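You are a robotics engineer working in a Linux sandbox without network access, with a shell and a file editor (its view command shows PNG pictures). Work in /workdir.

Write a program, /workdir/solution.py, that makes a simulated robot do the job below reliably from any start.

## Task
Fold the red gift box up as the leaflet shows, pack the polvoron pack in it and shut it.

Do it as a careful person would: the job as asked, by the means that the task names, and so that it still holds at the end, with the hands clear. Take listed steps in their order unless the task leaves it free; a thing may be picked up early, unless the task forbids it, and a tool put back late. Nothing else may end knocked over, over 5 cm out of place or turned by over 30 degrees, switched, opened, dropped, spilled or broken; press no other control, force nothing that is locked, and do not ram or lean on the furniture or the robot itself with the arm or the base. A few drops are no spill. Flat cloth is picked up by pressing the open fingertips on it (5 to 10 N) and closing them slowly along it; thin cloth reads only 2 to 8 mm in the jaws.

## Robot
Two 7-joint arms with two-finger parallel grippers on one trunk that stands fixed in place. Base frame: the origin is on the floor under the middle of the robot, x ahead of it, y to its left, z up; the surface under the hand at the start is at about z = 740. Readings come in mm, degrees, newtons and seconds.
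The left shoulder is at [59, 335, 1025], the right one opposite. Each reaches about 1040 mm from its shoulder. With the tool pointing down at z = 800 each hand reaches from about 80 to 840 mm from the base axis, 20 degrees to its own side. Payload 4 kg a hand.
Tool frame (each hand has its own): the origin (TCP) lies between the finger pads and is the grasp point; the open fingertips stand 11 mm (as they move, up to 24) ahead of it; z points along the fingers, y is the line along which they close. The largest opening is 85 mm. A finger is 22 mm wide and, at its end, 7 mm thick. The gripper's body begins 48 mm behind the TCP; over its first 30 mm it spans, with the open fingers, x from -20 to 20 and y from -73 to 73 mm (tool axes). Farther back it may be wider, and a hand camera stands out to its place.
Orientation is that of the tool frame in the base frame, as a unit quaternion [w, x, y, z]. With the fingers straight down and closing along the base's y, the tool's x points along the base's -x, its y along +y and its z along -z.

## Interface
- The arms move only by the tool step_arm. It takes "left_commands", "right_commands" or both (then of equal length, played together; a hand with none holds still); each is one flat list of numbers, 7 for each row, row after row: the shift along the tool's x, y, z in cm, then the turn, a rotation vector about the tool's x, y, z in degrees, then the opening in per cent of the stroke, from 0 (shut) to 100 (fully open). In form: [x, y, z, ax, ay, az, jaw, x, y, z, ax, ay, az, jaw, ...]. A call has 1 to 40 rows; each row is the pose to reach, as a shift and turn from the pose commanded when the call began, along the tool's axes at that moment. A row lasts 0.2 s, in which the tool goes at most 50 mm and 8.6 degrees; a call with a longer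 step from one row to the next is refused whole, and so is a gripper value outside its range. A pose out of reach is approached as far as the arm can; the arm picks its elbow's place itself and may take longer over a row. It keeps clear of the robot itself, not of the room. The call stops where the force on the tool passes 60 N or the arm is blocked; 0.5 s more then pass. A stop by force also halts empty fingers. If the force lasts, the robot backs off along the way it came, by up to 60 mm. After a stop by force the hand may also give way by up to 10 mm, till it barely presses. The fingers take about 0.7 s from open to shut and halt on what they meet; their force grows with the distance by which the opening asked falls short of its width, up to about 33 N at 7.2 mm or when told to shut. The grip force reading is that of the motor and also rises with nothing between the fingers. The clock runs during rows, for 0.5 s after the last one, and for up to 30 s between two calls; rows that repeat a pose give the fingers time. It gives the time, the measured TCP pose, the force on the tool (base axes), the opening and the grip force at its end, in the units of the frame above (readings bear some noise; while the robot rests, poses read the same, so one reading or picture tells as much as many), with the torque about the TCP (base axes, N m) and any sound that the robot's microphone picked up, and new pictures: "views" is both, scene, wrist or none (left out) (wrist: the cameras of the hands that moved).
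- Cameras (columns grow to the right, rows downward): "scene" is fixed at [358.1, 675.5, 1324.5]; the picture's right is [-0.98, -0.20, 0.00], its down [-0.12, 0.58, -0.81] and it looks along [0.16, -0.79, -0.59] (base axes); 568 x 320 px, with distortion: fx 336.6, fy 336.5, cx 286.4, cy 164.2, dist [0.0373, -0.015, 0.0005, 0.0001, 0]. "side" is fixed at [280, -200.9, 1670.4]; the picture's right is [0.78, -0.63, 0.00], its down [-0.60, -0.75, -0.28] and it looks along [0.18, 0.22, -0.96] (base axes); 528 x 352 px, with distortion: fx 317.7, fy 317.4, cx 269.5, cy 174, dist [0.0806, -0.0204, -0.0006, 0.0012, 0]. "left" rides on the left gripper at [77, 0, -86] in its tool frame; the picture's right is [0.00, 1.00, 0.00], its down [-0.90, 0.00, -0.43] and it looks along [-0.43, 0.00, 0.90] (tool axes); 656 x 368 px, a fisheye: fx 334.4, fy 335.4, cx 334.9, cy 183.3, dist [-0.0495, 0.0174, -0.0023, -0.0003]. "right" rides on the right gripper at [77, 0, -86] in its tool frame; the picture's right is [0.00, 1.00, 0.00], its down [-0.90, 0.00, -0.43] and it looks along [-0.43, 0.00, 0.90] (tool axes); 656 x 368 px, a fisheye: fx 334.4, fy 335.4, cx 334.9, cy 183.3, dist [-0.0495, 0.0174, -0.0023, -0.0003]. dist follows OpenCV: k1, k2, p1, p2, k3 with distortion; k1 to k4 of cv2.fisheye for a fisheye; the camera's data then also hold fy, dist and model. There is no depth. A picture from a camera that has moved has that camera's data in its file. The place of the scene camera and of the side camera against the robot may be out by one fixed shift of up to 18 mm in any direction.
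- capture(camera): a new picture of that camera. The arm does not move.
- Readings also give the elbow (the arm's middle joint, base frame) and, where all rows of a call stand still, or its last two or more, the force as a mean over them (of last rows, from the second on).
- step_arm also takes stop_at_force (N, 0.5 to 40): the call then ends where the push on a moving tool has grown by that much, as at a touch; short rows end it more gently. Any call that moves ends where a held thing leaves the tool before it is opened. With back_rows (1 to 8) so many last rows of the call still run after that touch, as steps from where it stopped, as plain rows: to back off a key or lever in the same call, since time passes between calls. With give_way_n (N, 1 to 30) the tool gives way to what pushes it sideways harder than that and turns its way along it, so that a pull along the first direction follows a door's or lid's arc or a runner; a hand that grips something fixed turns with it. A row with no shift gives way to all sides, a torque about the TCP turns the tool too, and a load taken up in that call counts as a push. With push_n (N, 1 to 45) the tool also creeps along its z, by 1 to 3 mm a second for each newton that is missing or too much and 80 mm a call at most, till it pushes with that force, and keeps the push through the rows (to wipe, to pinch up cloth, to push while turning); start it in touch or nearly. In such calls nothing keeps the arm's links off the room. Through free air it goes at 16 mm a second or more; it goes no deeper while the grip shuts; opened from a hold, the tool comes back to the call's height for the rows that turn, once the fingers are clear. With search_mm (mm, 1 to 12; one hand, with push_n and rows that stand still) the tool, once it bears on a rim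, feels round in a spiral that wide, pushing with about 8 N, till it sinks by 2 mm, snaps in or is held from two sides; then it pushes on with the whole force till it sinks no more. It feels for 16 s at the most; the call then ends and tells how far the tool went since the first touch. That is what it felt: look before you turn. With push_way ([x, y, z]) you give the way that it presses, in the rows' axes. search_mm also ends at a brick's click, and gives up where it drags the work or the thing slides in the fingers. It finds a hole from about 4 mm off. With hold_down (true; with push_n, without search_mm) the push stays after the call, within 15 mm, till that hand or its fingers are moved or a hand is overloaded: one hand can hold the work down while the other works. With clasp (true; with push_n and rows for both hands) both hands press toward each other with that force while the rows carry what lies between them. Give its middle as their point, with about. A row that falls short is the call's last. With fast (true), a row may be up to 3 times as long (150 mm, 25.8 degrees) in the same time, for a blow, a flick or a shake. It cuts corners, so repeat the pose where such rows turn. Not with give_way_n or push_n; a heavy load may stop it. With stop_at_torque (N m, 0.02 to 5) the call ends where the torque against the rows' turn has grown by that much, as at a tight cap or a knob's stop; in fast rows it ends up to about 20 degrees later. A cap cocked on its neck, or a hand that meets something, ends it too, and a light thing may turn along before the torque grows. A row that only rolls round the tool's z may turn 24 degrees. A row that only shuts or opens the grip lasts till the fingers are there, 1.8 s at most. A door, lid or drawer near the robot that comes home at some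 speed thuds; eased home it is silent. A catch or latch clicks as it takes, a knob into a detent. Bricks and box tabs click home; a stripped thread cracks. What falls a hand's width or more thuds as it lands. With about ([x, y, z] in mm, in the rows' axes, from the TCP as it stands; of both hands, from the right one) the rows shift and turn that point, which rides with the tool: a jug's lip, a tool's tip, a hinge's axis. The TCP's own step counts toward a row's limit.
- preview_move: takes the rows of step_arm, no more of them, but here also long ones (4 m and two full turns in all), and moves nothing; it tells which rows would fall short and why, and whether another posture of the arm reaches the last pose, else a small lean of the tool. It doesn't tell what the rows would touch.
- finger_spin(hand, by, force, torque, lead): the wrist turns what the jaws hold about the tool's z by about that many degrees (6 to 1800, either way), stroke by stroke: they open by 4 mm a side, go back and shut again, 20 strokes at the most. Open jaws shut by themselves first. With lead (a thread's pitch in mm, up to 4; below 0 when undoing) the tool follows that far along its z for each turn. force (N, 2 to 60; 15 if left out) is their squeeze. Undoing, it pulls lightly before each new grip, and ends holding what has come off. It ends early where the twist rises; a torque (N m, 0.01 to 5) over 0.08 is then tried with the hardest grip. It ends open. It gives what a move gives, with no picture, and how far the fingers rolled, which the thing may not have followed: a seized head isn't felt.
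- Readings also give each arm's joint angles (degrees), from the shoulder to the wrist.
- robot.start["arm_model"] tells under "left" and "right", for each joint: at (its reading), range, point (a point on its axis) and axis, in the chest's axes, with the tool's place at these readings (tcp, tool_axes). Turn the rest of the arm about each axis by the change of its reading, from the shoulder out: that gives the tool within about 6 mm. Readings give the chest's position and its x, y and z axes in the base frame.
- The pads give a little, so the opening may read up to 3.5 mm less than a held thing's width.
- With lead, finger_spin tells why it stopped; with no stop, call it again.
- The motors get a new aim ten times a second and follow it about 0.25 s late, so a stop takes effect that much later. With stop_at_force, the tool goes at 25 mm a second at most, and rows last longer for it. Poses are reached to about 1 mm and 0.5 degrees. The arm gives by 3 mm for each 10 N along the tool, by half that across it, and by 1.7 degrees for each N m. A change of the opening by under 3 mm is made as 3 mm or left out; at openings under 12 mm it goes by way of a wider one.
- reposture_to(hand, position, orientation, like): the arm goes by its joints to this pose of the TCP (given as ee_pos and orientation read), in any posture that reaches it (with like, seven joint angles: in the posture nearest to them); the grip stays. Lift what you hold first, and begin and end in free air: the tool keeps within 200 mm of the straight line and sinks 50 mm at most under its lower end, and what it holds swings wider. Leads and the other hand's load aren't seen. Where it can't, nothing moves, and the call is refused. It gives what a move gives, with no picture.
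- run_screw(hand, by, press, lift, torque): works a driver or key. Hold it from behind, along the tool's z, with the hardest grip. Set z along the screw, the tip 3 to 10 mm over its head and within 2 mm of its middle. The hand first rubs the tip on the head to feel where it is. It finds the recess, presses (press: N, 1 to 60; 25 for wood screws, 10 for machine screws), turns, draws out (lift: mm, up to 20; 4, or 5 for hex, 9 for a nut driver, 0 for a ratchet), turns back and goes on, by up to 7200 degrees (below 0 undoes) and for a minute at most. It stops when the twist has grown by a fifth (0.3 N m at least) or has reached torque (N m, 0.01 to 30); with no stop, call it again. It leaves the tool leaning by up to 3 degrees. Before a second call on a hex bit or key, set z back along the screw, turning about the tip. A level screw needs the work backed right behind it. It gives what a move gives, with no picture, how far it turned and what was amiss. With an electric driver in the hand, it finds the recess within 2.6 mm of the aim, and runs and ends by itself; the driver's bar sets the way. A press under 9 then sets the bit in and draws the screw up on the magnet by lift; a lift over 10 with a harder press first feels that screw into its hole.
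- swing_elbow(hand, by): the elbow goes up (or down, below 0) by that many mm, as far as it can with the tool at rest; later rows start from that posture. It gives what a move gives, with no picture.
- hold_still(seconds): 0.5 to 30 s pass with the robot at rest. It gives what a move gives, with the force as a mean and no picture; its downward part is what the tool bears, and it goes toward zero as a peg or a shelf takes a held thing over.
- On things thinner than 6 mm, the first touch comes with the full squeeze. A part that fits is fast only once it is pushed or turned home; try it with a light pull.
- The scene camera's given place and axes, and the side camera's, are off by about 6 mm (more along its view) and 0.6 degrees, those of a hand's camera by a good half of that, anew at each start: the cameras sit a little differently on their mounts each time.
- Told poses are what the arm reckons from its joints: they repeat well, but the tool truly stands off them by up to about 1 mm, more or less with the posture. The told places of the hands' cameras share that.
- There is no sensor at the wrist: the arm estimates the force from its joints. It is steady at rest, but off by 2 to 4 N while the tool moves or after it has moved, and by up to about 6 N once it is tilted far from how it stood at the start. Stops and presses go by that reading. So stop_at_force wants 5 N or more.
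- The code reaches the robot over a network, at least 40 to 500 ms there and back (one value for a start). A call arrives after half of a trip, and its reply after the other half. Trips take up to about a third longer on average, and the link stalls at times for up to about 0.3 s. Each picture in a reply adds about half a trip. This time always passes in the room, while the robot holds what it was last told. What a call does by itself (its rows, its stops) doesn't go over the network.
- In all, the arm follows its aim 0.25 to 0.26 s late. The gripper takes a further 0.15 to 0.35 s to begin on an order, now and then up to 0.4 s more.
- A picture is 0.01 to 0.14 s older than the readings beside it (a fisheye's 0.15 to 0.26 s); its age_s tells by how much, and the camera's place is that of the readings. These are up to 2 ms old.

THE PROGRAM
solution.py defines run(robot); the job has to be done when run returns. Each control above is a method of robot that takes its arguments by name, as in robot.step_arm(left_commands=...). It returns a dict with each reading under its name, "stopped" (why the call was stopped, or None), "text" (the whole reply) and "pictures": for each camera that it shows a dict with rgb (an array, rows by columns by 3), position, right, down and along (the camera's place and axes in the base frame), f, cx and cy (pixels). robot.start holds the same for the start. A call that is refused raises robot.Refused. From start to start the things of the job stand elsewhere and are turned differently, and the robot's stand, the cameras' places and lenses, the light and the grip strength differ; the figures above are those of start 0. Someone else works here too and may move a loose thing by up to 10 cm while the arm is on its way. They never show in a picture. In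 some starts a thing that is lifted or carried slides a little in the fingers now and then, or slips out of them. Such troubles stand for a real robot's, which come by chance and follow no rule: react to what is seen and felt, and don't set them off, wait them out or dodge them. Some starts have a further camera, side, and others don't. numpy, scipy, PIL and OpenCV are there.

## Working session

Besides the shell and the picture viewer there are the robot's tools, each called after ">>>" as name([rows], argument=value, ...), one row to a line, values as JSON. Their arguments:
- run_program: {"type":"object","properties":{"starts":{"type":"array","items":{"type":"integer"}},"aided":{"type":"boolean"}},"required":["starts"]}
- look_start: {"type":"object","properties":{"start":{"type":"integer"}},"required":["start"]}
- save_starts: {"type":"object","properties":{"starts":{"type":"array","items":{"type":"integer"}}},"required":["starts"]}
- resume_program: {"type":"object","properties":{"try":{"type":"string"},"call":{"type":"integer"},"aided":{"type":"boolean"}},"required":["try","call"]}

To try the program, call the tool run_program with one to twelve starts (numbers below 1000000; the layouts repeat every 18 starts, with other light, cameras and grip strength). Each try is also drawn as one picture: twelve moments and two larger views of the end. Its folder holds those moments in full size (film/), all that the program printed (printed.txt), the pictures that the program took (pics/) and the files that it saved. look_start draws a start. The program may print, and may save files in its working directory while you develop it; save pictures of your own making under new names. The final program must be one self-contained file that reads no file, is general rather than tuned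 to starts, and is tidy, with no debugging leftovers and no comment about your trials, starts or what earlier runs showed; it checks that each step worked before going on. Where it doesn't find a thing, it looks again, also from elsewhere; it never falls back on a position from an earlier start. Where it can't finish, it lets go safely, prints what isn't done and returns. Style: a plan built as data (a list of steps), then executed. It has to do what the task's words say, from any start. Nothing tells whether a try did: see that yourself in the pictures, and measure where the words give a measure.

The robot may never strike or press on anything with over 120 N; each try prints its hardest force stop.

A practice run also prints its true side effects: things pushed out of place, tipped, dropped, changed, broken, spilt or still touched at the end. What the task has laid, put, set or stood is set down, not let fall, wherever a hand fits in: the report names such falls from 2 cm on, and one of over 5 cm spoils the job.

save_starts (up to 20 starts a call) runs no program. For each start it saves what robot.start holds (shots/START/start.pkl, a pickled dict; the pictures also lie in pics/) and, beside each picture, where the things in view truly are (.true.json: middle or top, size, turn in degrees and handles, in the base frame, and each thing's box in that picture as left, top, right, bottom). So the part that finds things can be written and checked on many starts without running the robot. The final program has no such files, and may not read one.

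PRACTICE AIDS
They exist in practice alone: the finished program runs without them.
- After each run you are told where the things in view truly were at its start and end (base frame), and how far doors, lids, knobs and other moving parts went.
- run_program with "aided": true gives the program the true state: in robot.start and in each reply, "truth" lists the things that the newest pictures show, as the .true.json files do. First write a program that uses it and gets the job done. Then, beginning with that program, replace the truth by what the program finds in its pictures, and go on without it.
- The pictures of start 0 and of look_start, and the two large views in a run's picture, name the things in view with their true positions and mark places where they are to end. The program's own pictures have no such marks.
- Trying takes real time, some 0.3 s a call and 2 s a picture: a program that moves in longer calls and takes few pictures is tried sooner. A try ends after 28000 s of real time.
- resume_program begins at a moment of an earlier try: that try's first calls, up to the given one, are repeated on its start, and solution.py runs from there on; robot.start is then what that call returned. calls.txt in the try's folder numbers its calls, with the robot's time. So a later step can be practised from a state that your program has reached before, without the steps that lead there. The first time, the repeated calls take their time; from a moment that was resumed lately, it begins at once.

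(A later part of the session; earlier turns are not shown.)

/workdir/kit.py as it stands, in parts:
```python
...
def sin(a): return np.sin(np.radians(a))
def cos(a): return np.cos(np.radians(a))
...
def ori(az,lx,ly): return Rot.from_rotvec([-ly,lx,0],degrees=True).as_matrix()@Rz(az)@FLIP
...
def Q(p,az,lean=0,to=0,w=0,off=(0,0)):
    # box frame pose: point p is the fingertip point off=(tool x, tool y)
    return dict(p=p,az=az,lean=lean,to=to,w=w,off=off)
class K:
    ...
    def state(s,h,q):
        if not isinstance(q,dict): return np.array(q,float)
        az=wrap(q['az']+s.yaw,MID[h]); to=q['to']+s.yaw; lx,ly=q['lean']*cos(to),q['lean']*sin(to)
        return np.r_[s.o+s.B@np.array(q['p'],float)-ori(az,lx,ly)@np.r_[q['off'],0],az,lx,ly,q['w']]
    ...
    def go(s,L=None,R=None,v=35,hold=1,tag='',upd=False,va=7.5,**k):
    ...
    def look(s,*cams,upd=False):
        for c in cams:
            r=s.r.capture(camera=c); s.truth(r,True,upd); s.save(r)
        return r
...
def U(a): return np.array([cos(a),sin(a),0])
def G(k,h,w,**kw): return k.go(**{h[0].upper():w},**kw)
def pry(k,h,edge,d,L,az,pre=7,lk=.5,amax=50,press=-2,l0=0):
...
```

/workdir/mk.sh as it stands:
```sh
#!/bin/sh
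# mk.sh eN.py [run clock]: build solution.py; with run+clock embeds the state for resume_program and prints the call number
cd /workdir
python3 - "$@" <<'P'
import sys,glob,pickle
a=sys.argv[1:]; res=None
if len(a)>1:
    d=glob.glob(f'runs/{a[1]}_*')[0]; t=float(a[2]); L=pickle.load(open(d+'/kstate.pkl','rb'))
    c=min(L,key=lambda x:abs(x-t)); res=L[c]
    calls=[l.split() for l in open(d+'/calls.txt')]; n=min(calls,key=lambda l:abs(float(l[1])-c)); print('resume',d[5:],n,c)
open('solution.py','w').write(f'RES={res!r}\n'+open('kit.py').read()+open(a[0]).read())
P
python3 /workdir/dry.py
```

>>> run_program(starts=[1], aided=true)

```text
start 1: the program ran to its end; ended at 85 s after 47 calls; force stops 0; side effects: none; picture: runs/016_start1/film.png
truly, at the start (base frame, mm): red gift box middle [486.0, 151.0, 741.0], turned 4.0 degrees; polvoron pack middle [469.0, -187.0, 753.0], turned -91.0 degrees; red gift box inside top [486.0, 155.0, 742.0], turned 4.0 degrees; red gift box back wall middle [481.0, 228.0, 741.0], turned to -0.0 degrees (shut 90.0, open 0.0); red gift box lid middle [476.0, 304.0, 741.0], turned to -0.0 degrees (shut 90.0, open 0.0); red gift box right lid wing middle [578.0, 312.0, 741.0], turned to 0.0 degrees (shut 90.0, open 0.0); red gift box left lid wing middle [375.0, 299.0, 741.0], turned to 0.0 degrees (shut 90.0, open 0.0); red gift box right back ear middle [591.0, 233.0, 741.0], turned to 0.0 degrees (shut 90.0, open 0.0); red gift box left back ear middle [371.0, 219.0, 741.0], turned to 0.0 degrees (shut 90.0, open 0.0); red gift box tuck flap middle [472.0, 376.0, 741.0], turned to -0.0 degrees (shut 90.0, open 0.0); red gift box right outer wall middle [603.0, 158.0, 741.0], turned to -0.0 degrees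 (shut 90.0, open 0.0); red gift box left outer wall middle [369.0, 144.0, 741.0], turned to -0.0 degrees (shut 90.0, open 0.0); red gift box right wall top middle [631.0, 160.0, 741.0], turned to -0.0 degrees (shut 90.0, open 0.0); red gift box left wall top middle [341.0, 142.0, 741.0], turned to -0.0 degrees (shut 90.0, open 0.0); red gift box front wall middle [491.0, 74.0, 741.0], turned to 0.0 degrees (shut 90.0, open 0.0); red gift box right inner wall middle [659.0, 162.0, 741.0], turned to -0.0 degrees (shut 90.0, open 0.0)
truly, at the end (base frame, mm): red gift box middle [487.0, 147.0, 741.0], turned 4.0 degrees; polvoron pack middle [469.0, -187.0, 753.0], turned -91.0 degrees; red gift box inside top [487.0, 151.0, 742.0], turned 4.0 degrees; red gift box tuck flap middle [476.0, 301.0, 881.0], turned to 5.7 degrees (shut 90.0, open 0.0); red gift box front wall middle [492.0, 90.0, 766.0], turned to 77.3 degrees (shut 90.0, open 0.0); red gift box left front ear middle [382.0, 81.0, 764.0], turned to -4.0 degrees (shut 90.0, open 0.0); red gift box lid middle [479.0, 255.0, 824.0], turned to -12.1 degrees (shut 90.0, open 0.0); red gift box left outer wall middle [371.0, 138.0, 741.0], turned to 0.2 degrees (shut 90.0, open 0.0); red gift box right front ear middle [602.0, 97.0, 764.0], turned to -4.0 degrees (shut 90.0, open 0.0); red gift box back wall middle [483.0, 210.0, 764.0], turned to 61.4 degrees (shut 90.0, open 0.0); red gift box left lid wing middle [378.0, 248.0, 826.0], turned to 0.1 degrees (shut 90.0, open 0.0); red gift box right lid wing middle [580.0, 264.0, 826.0], turned to 0.1 degrees (shut 90.0, open 0.0); red gift box left wall top middle [343.0, 136.0, 741.0], turned to -0.0 degrees (shut 90.0, open 0.0); red gift box left back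 ear middle [373.0, 201.0, 762.0], turned to 0.1 degrees (shut 90.0, open 0.0); red gift box right outer wall middle [604.0, 156.0, 741.0], turned to 0.1 degrees (shut 90.0, open 0.0); red gift box left inner wall middle [315.0, 134.0, 741.0], turned to -0.0 degrees (shut 90.0, open 0.0)
truly, parts that move: red gift box back wall turns from 90 (shut) to 0 (open) degrees: -0 at the start, -0 to 129.2 on the way, 61.4 at the end; red gift box lid turns from 90 (shut) to 0 (open) degrees: -0 at the start, -30.7 to 18.1 on the way, -12.1 at the end; red gift box right lid wing turns from 90 (shut) to 0 (open) degrees: 0 at the start, 0 to 0.1 on the way, 0.1 at the end; red gift box left lid wing turns from 90 (shut) to 0 (open) degrees: 0 at the start, 0 to 0.1 on the way, 0.1 at the end; red gift box right back ear turns from 90 (shut) to 0 (open) degrees: 0 at the start, 0 to 0.4 on the way, 0.3 at the end; red gift box left back ear turns from 90 (shut) to 0 (open) degrees: 0 at the start, 0 to 0.1 on the way, 0.1 at the end; red gift box tuck flap turns from 90 (shut) to 0 (open) degrees: -0 at the start, -4.4 to 41.1 on the way, 5.7 at the end; red gift box right outer wall turns from 90 (shut) to 0 (open) degrees: -0 at the start, -0 to 0.5 on the way, 0.1 at the end
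   T: box [486.0, 151.0, 741.0] yaw 4.0 tilt 0
 t7.6 R[  1.5 151.2   8. ] F[-4 -3 15] w86 j7 66  
pre t12.6 L[  0.6 260.4  -0.4] F[ 1 13  6] w0 j7 68  
pry t15.5 L[  0.7 245.7  26.2] F[-2 14  9] w0 j7 94  
   T: box [488.0, 150.0, 741.0] yaw 4.0 tilt 0 tk=16
 t25.4 L[-24.9  -5.3   7.7] F[ 0  3 21] w86 j7 76  
pre t30.3 R[ -24. -114.    0.] F[ -3 -12   8] w0 j7 52  
pry t33.3 R[-23.1 -96.5  31.1] F[ -4 -12   9] w0 j7 74  
under t40.8 R[-24.8 -99.4   6.6] F[-2 -3  2] w0 j7 49  
140 t44.3 R[-24.8 -20.8  30.3] F[-2 -5  3] w0 j7 17  
top t45.7 R[-24.4 -16.1  24.2] F[-2 -7  6] w0 j7 16  
   T: F=146 LFe=-16 RFe=-16 box [488.0, 152.0, 741.0] yaw 4.0 tilt 0
   T: F=77 LFe=-4 RFe=-4 box [488.0, 151.0, 741.0] yaw 4.0 tilt 0
pinch t54.9 R[-24.5 -55.5  25.6] F[0 1 1] w2 j7 -13  
under t61.4 L[  0.1 220.3  27.5] F[1 2 2] w50 j7 43  
in t64.5 L[ -0.2 164.   64.1] F[1 4 3] w50 j7 44  
   T: B=6 F=84 LFe=-4 RFe=-4 box [489.0, 150.0, 746.0] yaw 4.0 tilt 6 lid=6 tk=19
pinch t66.9 L[ -0.2 172.4  42.6] F[0 2 2] w2 j7 45  
   T: B=8 F=79 LFe=-4 RFe=-4 box [488.0, 153.0, 743.0] yaw 4.0 tilt 2 lid=14 tk=6
45 45 t69.2 L[  0.6 146.4  95.4] F[1 5 3] w2 j7 33  
   T: B=16 F=90 LFe=-4 RFe=-4 box [489.0, 148.0, 751.0] yaw 4.0 tilt 11 lid=18 tk=4
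80 70 t71.6 L[  0.9  89.1 128.6] F[1 5 3] w2 j7 2  
   T: B=66 F=84 LFe=-4 RFe=-4 box [490.0, 148.0, 745.0] yaw 4.0 tilt 5
110 85 t73.8 L[  0.4  42.4 130.6] F[2 6 4] w2 j7 -24  
   T: B=98 F=81 LFe=-4 RFe=-4 box [489.0, 149.0, 743.0] yaw 4.0 tilt 2 lid=-13 tk=-2
130 90 t75.7 L[  0.6  19.5 122.2] F[2 6 4] w4 j7 -32  
   T: B=115 F=79 LFe=-4 RFe=-4 box [489.0, 149.0, 741.0] yaw 4.0 tilt 0 lid=-20 tk=-4
150 100 t77.3 L[  2.1   3.9 115.1] F[ 2 15 12] w3 j7 -39  left hand out of reach, : row 3 (row 3: the arm would meet the other arm; short by 8.0 mm and 2.0 degrees)
   T: B=129 F=76 LFe=-4 RFe=-4 box [491.0, 148.0, 741.0] yaw 4.0 tilt 0 lid=-31 tk=-2
 t80.5 L[ -1.   95.3 117.6] F[3 2 3] w2 j7 15  
 t83.0 L[ -1.6  94.8 117.3] F[3 2 0] w30 j7 15 R[-24.6 -56.1  25.4] F[ 0 -1  0] w30 j7 -13  
   T: B=72 F=77 LFe=-4 RFe=-4 box [488.0, 146.0, 741.0] yaw 4.0 tilt 0 lid=-13 tk=5
 t84.9 L[ -2.  138.4 195.9] F[0 2 2] w30 j7 15 R[-25.  -69.7  89.3] F[0 0 1] w30 j7 -15  
   T: B=61 F=77 LFe=-4 RFe=-4 box [487.0, 147.0, 741.0] yaw 4.0 tilt 0 lid=-12 tk=6
```

```bash
cd /workdir && cat >> kit.py <<'E'
def WP(H,out,th,r,az,w,dl=0):
    o=U(out); return Q(np.array(H)+(o*cos(th)+Z*sin(th))*r,az,90-th+dl,out,w)
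def lidpose(th,ph,w=0,s=80):
    p=np.array([0,51+52.2*cos(th)+s*cos(ph),.85+52.2*sin(th)+s*sin(ph)]); return Q(p,0,90-ph,90,w)
def drag(k,h,az,goal,yaw,at=(0,0),z=-2):
    G(k,h,[Q([*at,120],az,w=85),Q([*at,12],az,w=85)],tag=None); G(k,h,Q([*at,z],az,w=85),v=6,tag='grab')
    o0,y0=k.o.copy(),k.yaw; W=[]
    for f in np.linspace(0,1,6)[1:]:
        k.o=o0+(np.r_[goal,740]-o0)*f; k.yaw=y0+(yaw-y0)*f; W.append(k.state(h,Q([*at,z],az,w=85)))
    G(k,h,W,v=20,va=6,tag='drag'); k.look('side')
E
cat > e11.py <<'E'
def run(robot):
    k=K(robot); H=[-25,-51,.85]
    k.go(R=WP(H,-90,78,25,0,30),hold=2,tag=None)
    k.go(R=[WP(H,-90,78,90,0,30),Q([0,-220,150],0,20,-90,30)],tag=None);k.look('side')
    for th,ph in[(150,110),(165,120)]:
        k.go(L=lidpose(th,ph),v=12,tag=f'{th} {ph}');k.look('side')
    k.go(L=[lidpose(130,100),lidpose(110,90),lidpose(80,65)],v=12);k.look('side',upd=True)
    k.go(L=lidpose(80,65,30),hold=3,tag=None)
    k.go(L=lidpose(80,65,30,170),tag=None);k.look('side',upd=True)
    k.go(L=[Q([0,100,260],-45,w=85),Q([0,0,240],-90,w=85)],tag=None)
    drag(k,'left',-90,(450,150),-90)
    k.go(L=Q([0,0,200],-90,w=85),tag=None,views='both')
E
./mk.sh e11.py 016 75.7
```

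```text
resume 016_start1 ['39', '75.7', 's', 'step_arm'] 75.7
dry ok 18 calls 30 s
```

>>> resume_program(try="016_start1", call=39, aided=true)

```text
start 1: the program ran to its end; ended at 108 s after 18 calls; force stops 0; side effects: none; picture: runs/017_start1/film.png
truly, at the start (base frame, mm): red gift box middle [486.0, 151.0, 741.0], turned 4.0 degrees; polvoron pack middle [469.0, -187.0, 753.0], turned -91.0 degrees; red gift box inside top [486.0, 155.0, 742.0], turned 4.0 degrees; red gift box back wall middle [481.0, 228.0, 741.0], turned to -0.0 degrees (shut 90.0, open 0.0); red gift box lid middle [476.0, 304.0, 741.0], turned to -0.0 degrees (shut 90.0, open 0.0); red gift box right lid wing middle [578.0, 312.0, 741.0], turned to 0.0 degrees (shut 90.0, open 0.0); red gift box left lid wing middle [375.0, 299.0, 741.0], turned to 0.0 degrees (shut 90.0, open 0.0); red gift box right back ear middle [591.0, 233.0, 741.0], turned to 0.0 degrees (shut 90.0, open 0.0); red gift box left back ear middle [371.0, 219.0, 741.0], turned to 0.0 degrees (shut 90.0, open 0.0); red gift box tuck flap middle [472.0, 376.0, 741.0], turned to -0.0 degrees (shut 90.0, open 0.0); red gift box right outer wall middle [603.0, 158.0, 741.0], turned to -0.0 degrees (shut 90.0, open 0.0); red gift box left outer wall middle [369.0, 144.0, 741.0], turned to -0.0 degrees (shut 90.0, open 0.0); red gift box right wall top middle [631.0, 160.0, 741.0], turned to -0.0 degrees (shut 90.0, open 0.0); red gift box left wall top middle [341.0, 142.0, 741.0], turned to -0.0 degrees (shut 90.0, open 0.0); red gift box front wall middle [491.0, 74.0, 741.0], turned to 0.0 degrees (shut 90.0, open 0.0); red gift box right inner wall middle [659.0, 162.0, 741.0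], turned to -0.0 degrees (shut 90.0, open 0.0)
truly, at the end (base frame, mm): red gift box middle [473.0, 145.0, 741.0], turned -7.0 degrees; polvoron pack middle [469.0, -187.0, 753.0], turned -91.0 degrees; red gift box inside top [474.0, 149.0, 742.0], turned -7.0 degrees; red gift box lid middle [487.0, 259.0, 820.0], turned to -9.5 degrees (shut 90.0, open 0.0); red gift box tuck flap middle [493.0, 307.0, 874.0], turned to 4.8 degrees (shut 90.0, open 0.0); red gift box left lid wing middle [387.0, 273.0, 821.0], turned to 0.1 degrees (shut 90.0, open 0.0); red gift box front wall middle [465.0, 83.0, 764.0], turned to 62.4 degrees (shut 90.0, open 0.0); red gift box back wall middle [481.0, 210.0, 763.0], turned to 56.0 degrees (shut 90.0, open 0.0); red gift box right lid wing middle [588.0, 247.0, 821.0], turned to 0.1 degrees (shut 90.0, open 0.0); red gift box left front ear middle [356.0, 96.0, 762.0], turned to -4.0 degrees (shut 90.0, open 0.0); red gift box left back ear middle [372.0, 224.0, 761.0], turned to -1.2 degrees (shut 90.0, open 0.0); red gift box right front ear middle [575.0, 68.0, 762.0], turned to -4.0 degrees (shut 90.0, open 0.0); red gift box left outer wall middle [357.0, 160.0, 741.0], turned to 0.0 degrees (shut 90.0, open 0.0); red gift box right back ear middle [591.0, 196.0, 761.0], turned to -1.2 degrees (shut 90.0, open 0.0); red gift box left wall top middle [329.0, 163.0, 741.0], turned to -0.0 degrees (shut 90.0, open 0.0); red gift box right outer wall middle [589.0, 131.0, 741.0], turned to 0.0 degrees (shut 90.0, open 0.0)
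truly, parts that move: red gift box back wall turns from 90 (shut) to 0 (open) degrees: -0 at the start, -0 to 146.6 on the way, 56 at the end; red gift box lid turns from 90 (shut) to 0 (open) degrees: -0 at the start, -26.1 to 18.1 on the way, -9.5 at the end; red gift box right lid wing turns from 90 (shut) to 0 (open) degrees: 0 at the start, 0 to 0.1 on the way, 0.1 at the end; red gift box left lid wing turns from 90 (shut) to 0 (open) degrees: 0 at the start, 0 to 0.1 on the way, 0.1 at the end; red gift box right back ear turns from 90 (shut) to 0 (open) degrees: 0 at the start, -8.3 to 0.4 on the way, -1.2 at the end; red gift box left back ear turns from 90 (shut) to 0 (open) degrees: 0 at the start, -8.4 to 0.1 on the way, -1.2 at the end; red gift box tuck flap turns from 90 (shut) to 0 (open) degrees: -0 at the start, -4.4 to 41.1 on the way, 4.8 at the end; red gift box right outer wall turns from 90 (shut) to 0 (open) degrees: -0 at the start, -0 to 0.6 on the way, 0 at the end
   T: B=115 F=79 LFe=-4 RFe=-4 box [489.0, 149.0, 741.0] yaw 4.0 tilt 0 lid=-20 tk=-4
   T: B=107 F=70 LFe=-4 RFe=-4 box [491.0, 133.0, 741.0] yaw 4.0 tilt 0 lid=-17
150 110 t82.1 L[  0.7 -24.4 106.9] F[ 2 -3 10] w2 j7 -50  
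   T: B=136 F=70 LFe=-4 RFe=-4 box [490.0, 138.0, 741.0] yaw 4.0 tilt 0 lid=-26
165 120 t84.0 L[  0.9 -44.7  92.1] F[ 3 -3 18] w3 j7 -54  
   T: B=147 F=70 LBe=-8 LFe=-4 RBe=-8 RFe=-4 box [490.0, 139.0, 741.0] yaw 4.0 tilt 0 lid=-24 tk=-3
 t88.0 L[  0.3  93.6 125.1] F[1 2 1] w2 j7 10  
   T: B=71 F=70 LBe=-1 LFe=-4 RBe=-1 box [488.0, 147.0, 745.0] yaw 4.0 tilt 4 lid=-9 tk=1
   T: B=72 F=70 LBe=-1 LFe=-4 RBe=-1 RFe=-4 box [488.0, 147.0, 741.0] yaw 4.0 tilt 0 lid=-9 tk=5
grab t100.0 L[ 0.5 -0.4  1.9] F[-1  2 13] w86 j7 31  
drag t105.0 L[1.4 2.1 2.1] F[ 1  4 10] w86 j7 103  
   T: B=56 F=62 LBe=-1 LFe=-4 RBe=-1 RFe=-4 box [474.0, 145.0, 741.0] yaw -7.0 tilt 0 lid=-10
   T: B=56 F=62 LBe=-1 LFe=-4 RBe=-1 RFe=-4 box [473.0, 145.0, 741.0] yaw -7.0 tilt 0 lid=-10 tk=5
```

```bash
cd /workdir && cat >> kit.py <<'E'
def turn(k,h,q,goal,yaw):
    o0,y0=k.o.copy(),k.yaw; W=[]
    for f in np.linspace(0,1,6)[1:]:
        k.o=o0+(np.r_[goal,740]-o0)*f; k.yaw=y0+(yaw-y0)*f; W.append(k.state(h,q))
    G(k,h,W,v=20,va=6,tag='turn')
def side_of(s): return ('right','left') if s>0 else ('left','right')
def holdfloor(k,s,x=-30,z=-5):
    h=side_of(s)[1]; out=90+90*s
    G(k,h,[Q([s*x,0,150],-90,20,out),Q([s*x,0,12],-90,25,out)],tag=None); G(k,h,Q([s*x,0,z],-90,25,out),v=6,tag='hold')
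def unhold(k,s,x=-30):
    G(k,side_of(s)[1],[Q([s*x,0,100],-90,25,90+90*s),Q([-s*180,-30,150],-90,25,90+90*s)],tag=None)
def ear(k,s,f,wall,top=150,r=36,hgt=14):
    # s: side (+1 right), f: +1 back, -1 front
    h=side_of(s)[0]; X=np.array([s,0,0.]); up=np.array([0,f*cos(wall),sin(wall)]); inn=np.array([0,-f*sin(wall),cos(wall)])
    H=np.array([s*88.4,f*51,.85])+up*hgt; to=90-90*s; to+=-s*12 if f>0 else 0
    R=ori(-90,42*cos(to),42*sin(to))
    def P(t,gap=0):
        d=X*cos(t)+inn*sin(t); n=-X*sin(t)+inn*cos(t)
        c=H+d*r-n*(.85+gap)-R[:,1]*7*np.clip(3*R[:,1]@n,-1,1)-R[:,0]*11*np.clip(3*R[:,0]@n,-1,1)
        c[2]=max(c[2],9); return Q(c,-90,42,to)
    a=P(-5,6); b=dict(a,p=a['p']+[s*35,0,0]); c=dict(a,p=a['p']+[s*60,0,70])
    G(k,h,[c,b,a],tag=None)
    G(k,h,[P(t) for t in range(0,top+1,15)],v=10,tag='ear'); k.look('side')
    e=P(75); G(k,h,[P(t) for t in range(top-15,74,-15)]+[dict(e,p=e['p']+[s*40,0,10]),dict(e,p=e['p']+[s*60,0,70])],v=20,tag=None)
E
cat > e12.py <<'E'
def run(robot):
    k=K(robot)
    turn(k,'left',lidpose(80,65),(450,200),-90)
    k.go(L=lidpose(80,65,30),hold=3,tag=None)
    k.go(L=lidpose(80,65,30,170),tag=None);k.look('side',upd=True)
    k.go(L=[Q([-60,60,260],-45),Q([-60,0,240],-90)],R=Q([230,-60,150],-90,20,0),tag=None)
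    holdfloor(k,1)
    ear(k,1,-1,70); ear(k,1,1,72); k.look('side','scene',upd=True)
    k.go(R=Q([215,-25,60],0),tag=None)
    pry(k,'right',(198,-25),180,53,0); k.look('side','scene')
E
./mk.sh e12.py 017 88.0
```

```text
resume 017_start1 ['47', '88.0', 's', 'step_arm'] 88.0
dry ok 25 calls 53 s
```

>>> resume_program(try="017_start1", call=47, aided=true)

```text
start 1: the program ran to its end; ended at 150 s after 26 calls; force stops 0; side effects: gift box is still touched; picture: runs/018_start1/film.png
truly, at the start (base frame, mm): red gift box middle [486.0, 151.0, 741.0], turned 4.0 degrees; polvoron pack middle [469.0, -187.0, 753.0], turned -91.0 degrees; red gift box inside top [486.0, 155.0, 742.0], turned 4.0 degrees; red gift box back wall middle [481.0, 228.0, 741.0], turned to -0.0 degrees (shut 90.0, open 0.0); red gift box lid middle [476.0, 304.0, 741.0], turned to -0.0 degrees (shut 90.0, open 0.0); red gift box right lid wing middle [578.0, 312.0, 741.0], turned to 0.0 degrees (shut 90.0, open 0.0); red gift box left lid wing middle [375.0, 299.0, 741.0], turned to 0.0 degrees (shut 90.0, open 0.0); red gift box right back ear middle [591.0, 233.0, 741.0], turned to 0.0 degrees (shut 90.0, open 0.0); red gift box left back ear middle [371.0, 219.0, 741.0], turned to 0.0 degrees (shut 90.0, open 0.0); red gift box tuck flap middle [472.0, 376.0, 741.0], turned to -0.0 degrees (shut 90.0, open 0.0); red gift box right outer wall middle [603.0, 158.0, 741.0], turned to -0.0 degrees (shut 90.0, open 0.0); red gift box left outer wall middle [369.0, 144.0, 741.0], turned to -0.0 degrees (shut 90.0, open 0.0); red gift box right wall top middle [631.0, 160.0, 741.0], turned to -0.0 degrees (shut 90.0, open 0.0); red gift box left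 wall top middle [341.0, 142.0, 741.0], turned to -0.0 degrees (shut 90.0, open 0.0); red gift box front wall middle [491.0, 74.0, 741.0], turned to 0.0 degrees (shut 90.0, open 0.0); red gift box right inner wall middle [659.0, 162.0, 741.0], turned to -0.0 degrees (shut 90.0, open 0.0)
truly, at the end (base frame, mm): red gift box middle [449.0, 201.0, 741.0], turned -91.0 degrees; polvoron pack middle [469.0, -187.0, 753.0], turned -91.0 degrees; red gift box inside top [453.0, 201.0, 742.0], turned -91.0 degrees; red gift box front wall middle [390.0, 202.0, 765.0], turned to 71.4 degrees (shut 90.0, open 0.0); red gift box back wall middle [509.0, 201.0, 765.0], turned to 68.7 degrees (shut 90.0, open 0.0); red gift box left outer wall middle [450.0, 318.0, 741.0], turned to 0.1 degrees (shut 90.0, open 0.0); red gift box right inner wall middle [447.0, 28.0, 743.0], turned to 2.1 degrees (shut 90.0, open 0.0); red gift box left back ear middle [510.0, 311.0, 764.0], turned to -1.2 degrees (shut 90.0, open 0.0); red gift box left front ear middle [390.0, 312.0, 764.0], turned to -4.0 degrees (shut 90.0, open 0.0); red gift box right wall top middle [447.0, 56.0, 741.0], turned to 2.3 degrees (shut 90.0, open 0.0); red gift box left wall top middle [450.0, 346.0, 741.0], turned to -0.0 degrees (shut 90.0, open 0.0); red gift box lid middle [544.0, 200.0, 832.0], turned to -9.4 degrees (shut 90.0, open 0.0); red gift box right outer wall middle [448.0, 84.0, 741.0], turned to 0.0 degrees (shut 90.0, open 0.0); red gift box left lid wing middle [546.0, 302.0, 834.0], turned to 0.1 degrees (shut 90.0, open 0.0); red gift box left inner wall middle [450.0, 374.0, 741.0], turned to -0.0 degrees (shut 90.0, open 0.0); red gift box right front ear middle [410.0, 109.0, 771.0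], turned to 78.2 degrees (shut 90.0, open 0.0)
truly, parts that move: red gift box back wall turns from 90 (shut) to 0 (open) degrees: -0 at the start, -0 to 146.6 on the way, 68.7 at the end; red gift box lid turns from 90 (shut) to 0 (open) degrees: -0 at the start, -26.1 to -0 on the way, -9.4 at the end; red gift box right lid wing turns from 90 (shut) to 0 (open) degrees: 0 at the start, 0 to 0.1 on the way, 0.1 at the end; red gift box left lid wing turns from 90 (shut) to 0 (open) degrees: 0 at the start, 0 to 0.1 on the way, 0.1 at the end; red gift box right back ear turns from 90 (shut) to 0 (open) degrees: 0 at the start, -8.3 to 148.7 on the way, 77.8 at the end; red gift box left back ear turns from 90 (shut) to 0 (open) degrees: 0 at the start, -8.4 to 0.1 on the way, -1.2 at the end; red gift box tuck flap turns from 90 (shut) to 0 (open) degrees: -0 at the start, -4.4 to 4.8 on the way, 4.8 at the end; red gift box right outer wall turns from 90 (shut) to 0 (open) degrees: -0 at the start, -0 to 15.9 on the way, 0 at the end
   T: B=70 F=70 LBe=-1 LFe=-4 RBe=-1 box [488.0, 147.0, 745.0] yaw 4.0 tilt 4 lid=-9 tk=1
turn t94.0 L[  0.   93.6 124.9] F[-2  0  0] w2 j7 63  
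   T: B=73 F=70 LBe=-1 RBe=-1 RFe=-4 box [448.0, 200.0, 741.0] yaw -90.0 tilt 0 lid=-9 tk=5
hold t109.2 L[-30.7   0.    2. ] F[-7 -3 20] w0 j7 144  
ear t115.4 R[ 60.2 -26.6  18.1] F[1 0 1] w0 j7 151  
   T: B=73 F=72 LBe=-1 LFe=-4 RBe=-1 RFe=149 box [448.0, 200.0, 741.0] yaw -90.0 tilt 0 lid=-9
ear t125.5 R[59.1 26.2 16.4] F[ 0 -2 -1] w0 j7 143  
   T: B=69 F=71 LBe=-1 LFe=-4 RBe=149 RFe=78 box [448.0, 200.0, 741.0] yaw -90.0 tilt 0 lid=-9
   T: B=69 F=71 LBe=-1 LFe=-4 RBe=78 box [448.0, 200.0, 741.0] yaw -90.0 tilt 0 lid=-9
   T: B=69 F=71 LBe=-1 LFe=-4 RBe=78 box [448.0, 200.0, 741.0] yaw -90.0 tilt 0 lid=-9
pre t144.8 R[208.7 -24.3  -0.3] F[10 -3  8] w0 j7 -92  
pry t147.9 R[183.9 -25.   28.9] F[2 0 1] w0 j7 -54  
   T: B=69 F=71 LBe=-1 LFe=-4 RFe=78 Ri=2 Rt=2 box [449.0, 201.0, 741.0] yaw -91.0 tilt 0 lid=-9
   T: B=69 F=71 LBe=-1 LFe=-4 RFe=78 Ri=2 Rt=2 box [449.0, 201.0, 741.0] yaw -91.0 tilt 0 lid=-9
```

```bash
cd /workdir && ls runs/018_start1/pics | grep png | tr '\n' ' '; python3 sheet.py last side -4,-2 2 2.0 150,90,400,300
```

```text
068_side.png 076_side.png 082_side.png 084_side.png 085_scene.png 095_side.png 096_scene.png 
```

View /workdir/runs/018_start1/film.png

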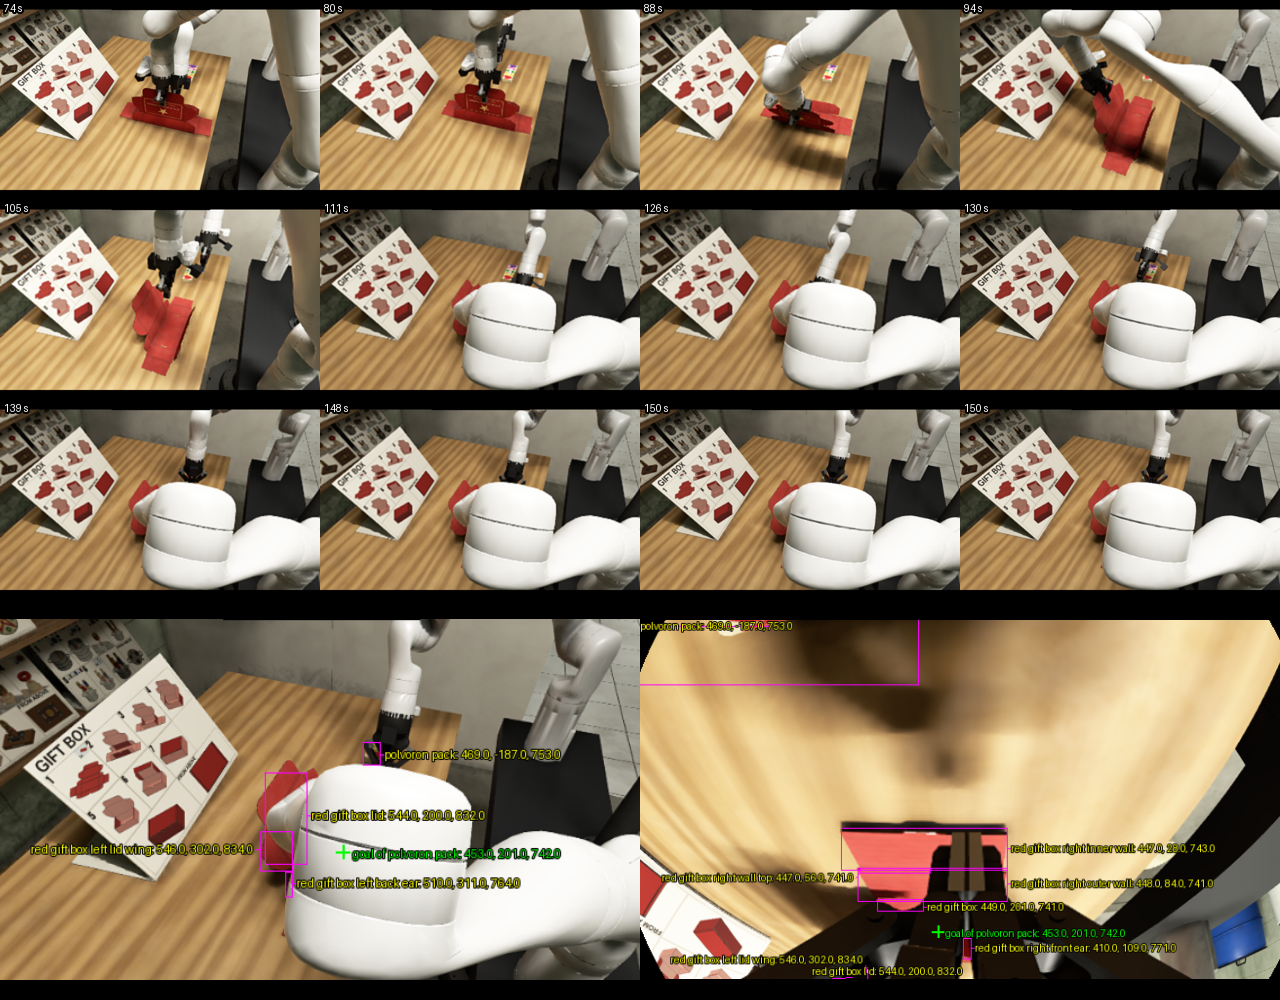

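```bash
cd /workdir && cat >> kit.py <<'E'
def unstick(k,s):
    h,g=side_of(s); out=90-90*s
    k.go(**{g[0].upper():[Q([s*60,0,170],-90,20,out+180),Q([s*112,0,15],-90,30,out+180)],h[0].upper():Q([s*240,-25,100],out+180,20,out)},tag=None)
    G(k,g,Q([s*112,0,-5],-90,30,out+180),v=6,tag='hold')
    pry(k,h,(s*198,-25),out+180,53,out+180)
    k.go(**{g[0].upper():Q([s*60,0,110],-90,25,out+180),h[0].upper():Q([s*230,-60,100],-90,30,out)},tag=None); k.look('side',upd=True)
def roll(k,s,y=0,r=38):
    h=side_of(s)[0]; out=90-90*s
    E=lambda a: np.array([s*cos(a),0,sin(a)])
    def A(o,ph,lean,w):
        n=E(o+ph+90); R=ori(-90,s*lean,0)
        p=np.array([s*90.8,y,.85])+52*E(o)+4.7*E(o+ph/2)+r*E(o+ph)-n*(.85+3.5*abs(R[:,1]@n))
        return Q(p,-90,lean,out,w,(0,s*(w/2+3.5)))
    O=lambda x,z,lean,w: Q([s*x,y,z],-90,lean,out,w,(0,-s*w/2))
    G(k,h,[Q([s*225,y,40],-90,50,out),Q([s*212,y,6.5],-90,50,out)],tag=None)
    G(k,h,Q([s*192,y,6.5],-90,50,out),v=10,tag='under')
    G(k,h,[A(10,22,50,0),A(25,30,50,0),A(40,38,50,25)],v=10,tag='40');k.look('side')
    G(k,h,[A(60,50,48,45),A(75,62,42,50),O(93,42,35,50)],v=10,tag='90');k.look('side')
    G(k,h,[O(92.5,42,20,45),O(92.5,38,0,38)],v=10,tag='120');k.look('side')
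    G(k,h,[O(92.5,18,0,26)],v=6,tag='150');k.look('side')
    G(k,h,[O(92.5,14,0,12)],v=6,hold=2,tag='170');k.look('side')
    G(k,h,Q([s*88.4,y,10],-90,0,out,0),v=6,hold=3,tag='shut');k.look('side')
    G(k,h,Q([s*88.4,y,14],-90,0,out,25),v=6,hold=3,tag='open');k.look('side')
    G(k,h,Q([s*88.4,y,90],-90,0,out,25),tag=None);k.look('side',h)
E
cat > e13.py <<'E'
def run(robot):
    k=K(robot)
    unstick(k,1)
    holdfloor(k,1)
    ear(k,1,-1,70); ear(k,1,1,72)
    roll(k,1)
E
grep -n . runs/018_start1/calls.txt | sed -n '48,56p'; ./mk.sh e13.py 018 104
```

```text
48:48 94.0 s step_arm
49:49 96.5 s step_arm
50:50 98.0 s step_arm
51:51 98.2 s capture
52:52 105.3 s step_arm
53:53 107.6 s step_arm
54:54 109.2 s step_arm
55:55 111.5 s step_arm
56:56 115.4 s step_arm
resume 018_start1 ['52', '105.3', 's', 'step_arm'] 105.3
dry ok 39 calls 75 s
```

>>> resume_program(try="018_start1", call=52, aided=true)

```text
start 1: the program ran to its end; ended at 171 s after 38 calls; force stops 0; side effects: gift box is still touched; picture: runs/019_start1/film.png
truly, at the start (base frame, mm): red gift box middle [486.0, 151.0, 741.0], turned 4.0 degrees; polvoron pack middle [469.0, -187.0, 753.0], turned -91.0 degrees; red gift box inside top [486.0, 155.0, 742.0], turned 4.0 degrees; red gift box back wall middle [481.0, 228.0, 741.0], turned to -0.0 degrees (shut 90.0, open 0.0); red gift box lid middle [476.0, 304.0, 741.0], turned to -0.0 degrees (shut 90.0, open 0.0); red gift box right lid wing middle [578.0, 312.0, 741.0], turned to 0.0 degrees (shut 90.0, open 0.0); red gift box left lid wing middle [375.0, 299.0, 741.0], turned to 0.0 degrees (shut 90.0, open 0.0); red gift box right back ear middle [591.0, 233.0, 741.0], turned to 0.0 degrees (shut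 90.0, open 0.0); red gift box left back ear middle [371.0, 219.0, 741.0], turned to 0.0 degrees (shut 90.0, open 0.0); red gift box tuck flap middle [472.0, 376.0, 741.0], turned to -0.0 degrees (shut 90.0, open 0.0); red gift box right outer wall middle [603.0, 158.0, 741.0], turned to -0.0 degrees (shut 90.0, open 0.0); red gift box left outer wall middle [369.0, 144.0, 741.0], turned to -0.0 degrees (shut 90.0, open 0.0); red gift box right wall top middle [631.0, 160.0, 741.0], turned to -0.0 degrees (shut 90.0, open 0.0); red gift box left wall top middle [341.0, 142.0, 741.0], turned to -0.0 degrees (shut 90.0, open 0.0); red gift box front wall middle [491.0, 74.0, 741.0], turned to 0.0 degrees (shut 90.0, open 0.0); red gift box right inner wall middle [659.0, 162.0, 741.0], turned to -0.0 degrees (shut 90.0, open 0.0)
truly, at the end (base frame, mm): red gift box middle [450.0, 199.0, 741.0], turned -92.0 degrees; polvoron pack middle [469.0, -187.0, 753.0], turned -91.0 degrees; red gift box inside top [454.0, 199.0, 742.0], turned -92.0 degrees; red gift box right inner wall middle [446.0, 98.0, 803.0], turned to 63.5 degrees (shut 90.0, open 0.0); red gift box back wall middle [511.0, 197.0, 765.0], turned to 67.1 degrees (shut 90.0, open 0.0); red gift box left outer wall middle [454.0, 316.0, 741.0], turned to 0.1 degrees (shut 90.0, open 0.0); red gift box front wall middle [389.0, 201.0, 765.0], turned to 67.7 degrees (shut 90.0, open 0.0); red gift box right wall top middle [446.0, 78.0, 786.0], turned to 25.9 degrees (shut 90.0, open 0.0); red gift box left back ear middle [515.0, 307.0, 763.0], turned to -1.2 degrees (shut 90.0, open 0.0); red gift box left front ear middle [392.0, 311.0, 763.0], turned to -4.0 degrees (shut 90.0, open 0.0); red gift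 box right front ear middle [406.0, 108.0, 772.0], turned to 78.5 degrees (shut 90.0, open 0.0); red gift box right back ear middle [487.0, 104.0, 772.0], turned to 77.8 degrees (shut 90.0, open 0.0); red gift box right outer wall middle [446.0, 93.0, 762.0], turned to 54.6 degrees (shut 90.0, open 0.0); red gift box left wall top middle [455.0, 344.0, 741.0], turned to -0.0 degrees (shut 90.0, open 0.0); red gift box right lid wing middle [545.0, 94.0, 832.0], turned to 0.1 degrees (shut 90.0, open 0.0); red gift box lid middle [548.0, 195.0, 831.0], turned to -9.5 degrees (shut 90.0, open 0.0)
truly, parts that move: red gift box back wall turns from 90 (shut) to 0 (open) degrees: -0 at the start, -0 to 72.9 on the way, 67.1 at the end; red gift box lid turns from 90 (shut) to 0 (open) degrees: -0 at the start, -9.6 to -0 on the way, -9.5 at the end; red gift box right lid wing turns from 90 (shut) to 0 (open) degrees: 0 at the start, 0 to 0.1 on the way, 0.1 at the end; red gift box left lid wing turns from 90 (shut) to 0 (open) degrees: 0 at the start, 0 to 0.1 on the way, 0.1 at the end; red gift box right back ear turns from 90 (shut) to 0 (open) degrees: 0 at the start, -1.2 to 149.1 on the way, 77.8 at the end; red gift box left back ear turns from 90 (shut) to 0 (open) degrees: 0 at the start, -1.2 to 0 on the way, -1.2 at the end; red gift box tuck flap turns from 90 (shut) to 0 (open) degrees: -0 at the start, -0 to 4.8 on the way, 4.8 at the end; red gift box right outer wall turns from 90 (shut) to 0 (open) degrees: -0 at the start, -0.1 to 101.4 on the way, 54.6 at the end
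   T: B=73 F=70 LBe=-1 LFe=-4 RBe=-1 RFe=-4 box [448.0, 200.0, 741.0] yaw -90.0 tilt 0 lid=-9 tk=5
hold t111.3 L[112.1   0.6   2.3] F[-6 -2 19] w0 j7 131  
pre t116.3 R[208.5 -24.2  -0.2] F[10 -1 10] w0 j7 58  
pry t119.4 R[184.3 -25.   29.1] F[3 0 1] w0 j7 86  
   T: B=73 F=70 LBe=-1 LFe=-4 RBe=-1 RFe=-4 Ri=6 Rt=9 box [450.0, 204.0, 741.0] yaw -92.0 tilt 0 lid=-9 tk=5
hold t128.8 L[-30.4   0.4   2.2] F[-4 -2 17] w0 j7 146  
ear t134.8 R[ 60.6 -26.5  18.9] F[1 0 0] w0 j7 143  
   T: B=73 F=72 LBe=-1 LFe=-4 RBe=-1 RFe=149 Ri=6 Rt=9 box [450.0, 204.0, 741.0] yaw -92.0 tilt 0 lid=-9
ear t145.1 R[59.3 26.8 16.6] F[ 0 -1  1] w0 j7 141  
   T: B=70 F=72 LBe=-1 LFe=-4 RBe=149 RFe=78 Ri=6 Rt=9 box [450.0, 204.0, 741.0] yaw -92.0 tilt 0 lid=-9
under t152.0 R[196.6   0.1   7. ] F[12 -1  4] w0 j7 153  
40 t154.8 R[154.8  -0.1  63.1] F[ 1 -1  1] w25 j7 147  
   T: B=69 F=72 LBe=-1 LFe=-4 RBe=78 RFe=78 Ri=20 Ro=31 Rt=32 box [450.0, 205.0, 741.0] yaw -92.0 tilt 0 lid=-9
90 t158.0 R[72.8 -0.  56.9] F[1 1 1] w49 j7 132  
   T: B=69 F=71 LBe=-1 LFe=-4 RBe=120 RFe=123 Ri=17 Ro=101 Rt=30 box [450.0, 205.0, 741.0] yaw -92.0 tilt 0 lid=-9
120 t160.2 R[71.  -0.4 42.7] F[ 1 -1  7] w38 j7 116  
   T: B=67 F=69 LBe=-1 LFe=-4 RBe=112 RFe=114 Ri=63 Ro=98 Rt=45 box [450.0, 205.0, 741.0] yaw -92.0 tilt 0 lid=-9
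150 t162.3 R[69.6 -0.3 40.8] F[-2 -5 29] w30 j7 116  
   T: B=67 F=69 LBe=-1 LFe=-4 RBe=110 RFe=112 Ri=81 Ro=98 Rt=31 box [451.0, 205.0, 741.0] yaw -92.0 tilt 0 lid=-9
170 t164.1 R[78.8 -0.2 35.7] F[-3 -6 32] w22 j7 116  
   T: B=67 F=68 LBe=-1 LFe=-4 RBe=92 RFe=92 Ri=116 Ro=91 Rt=22 box [451.0, 205.0, 741.0] yaw -92.0 tilt 0 lid=-10
shut t165.9 R[80.2 -0.2 35.1] F[ 0 -7 35] w21 j7 116  
   T: B=67 F=68 LBe=-1 LFe=-4 RBe=89 RFe=89 Ri=112 Ro=90 Rt=28 box [451.0, 205.0, 741.0] yaw -92.0 tilt 0 lid=-10
open t167.9 R[78.1  0.4 28.1] F[-8 -1 17] w27 j7 116  
   T: B=67 F=68 LBe=-1 LFe=-4 RBe=89 RFe=89 Ri=112 Ro=89 Rt=29 box [451.0, 205.0, 741.0] yaw -92.0 tilt 0 lid=-10
   T: B=67 F=68 LBe=-1 LFe=-4 RBe=78 RFe=78 Ri=64 Ro=55 Rt=26 box [450.0, 199.0, 741.0] yaw -92.0 tilt 0 lid=-10
   T: B=67 F=68 LBe=-1 LFe=-4 RBe=78 RFe=78 Ri=64 Ro=55 Rt=26 box [450.0, 199.0, 741.0] yaw -92.0 tilt 0 lid=-10
```

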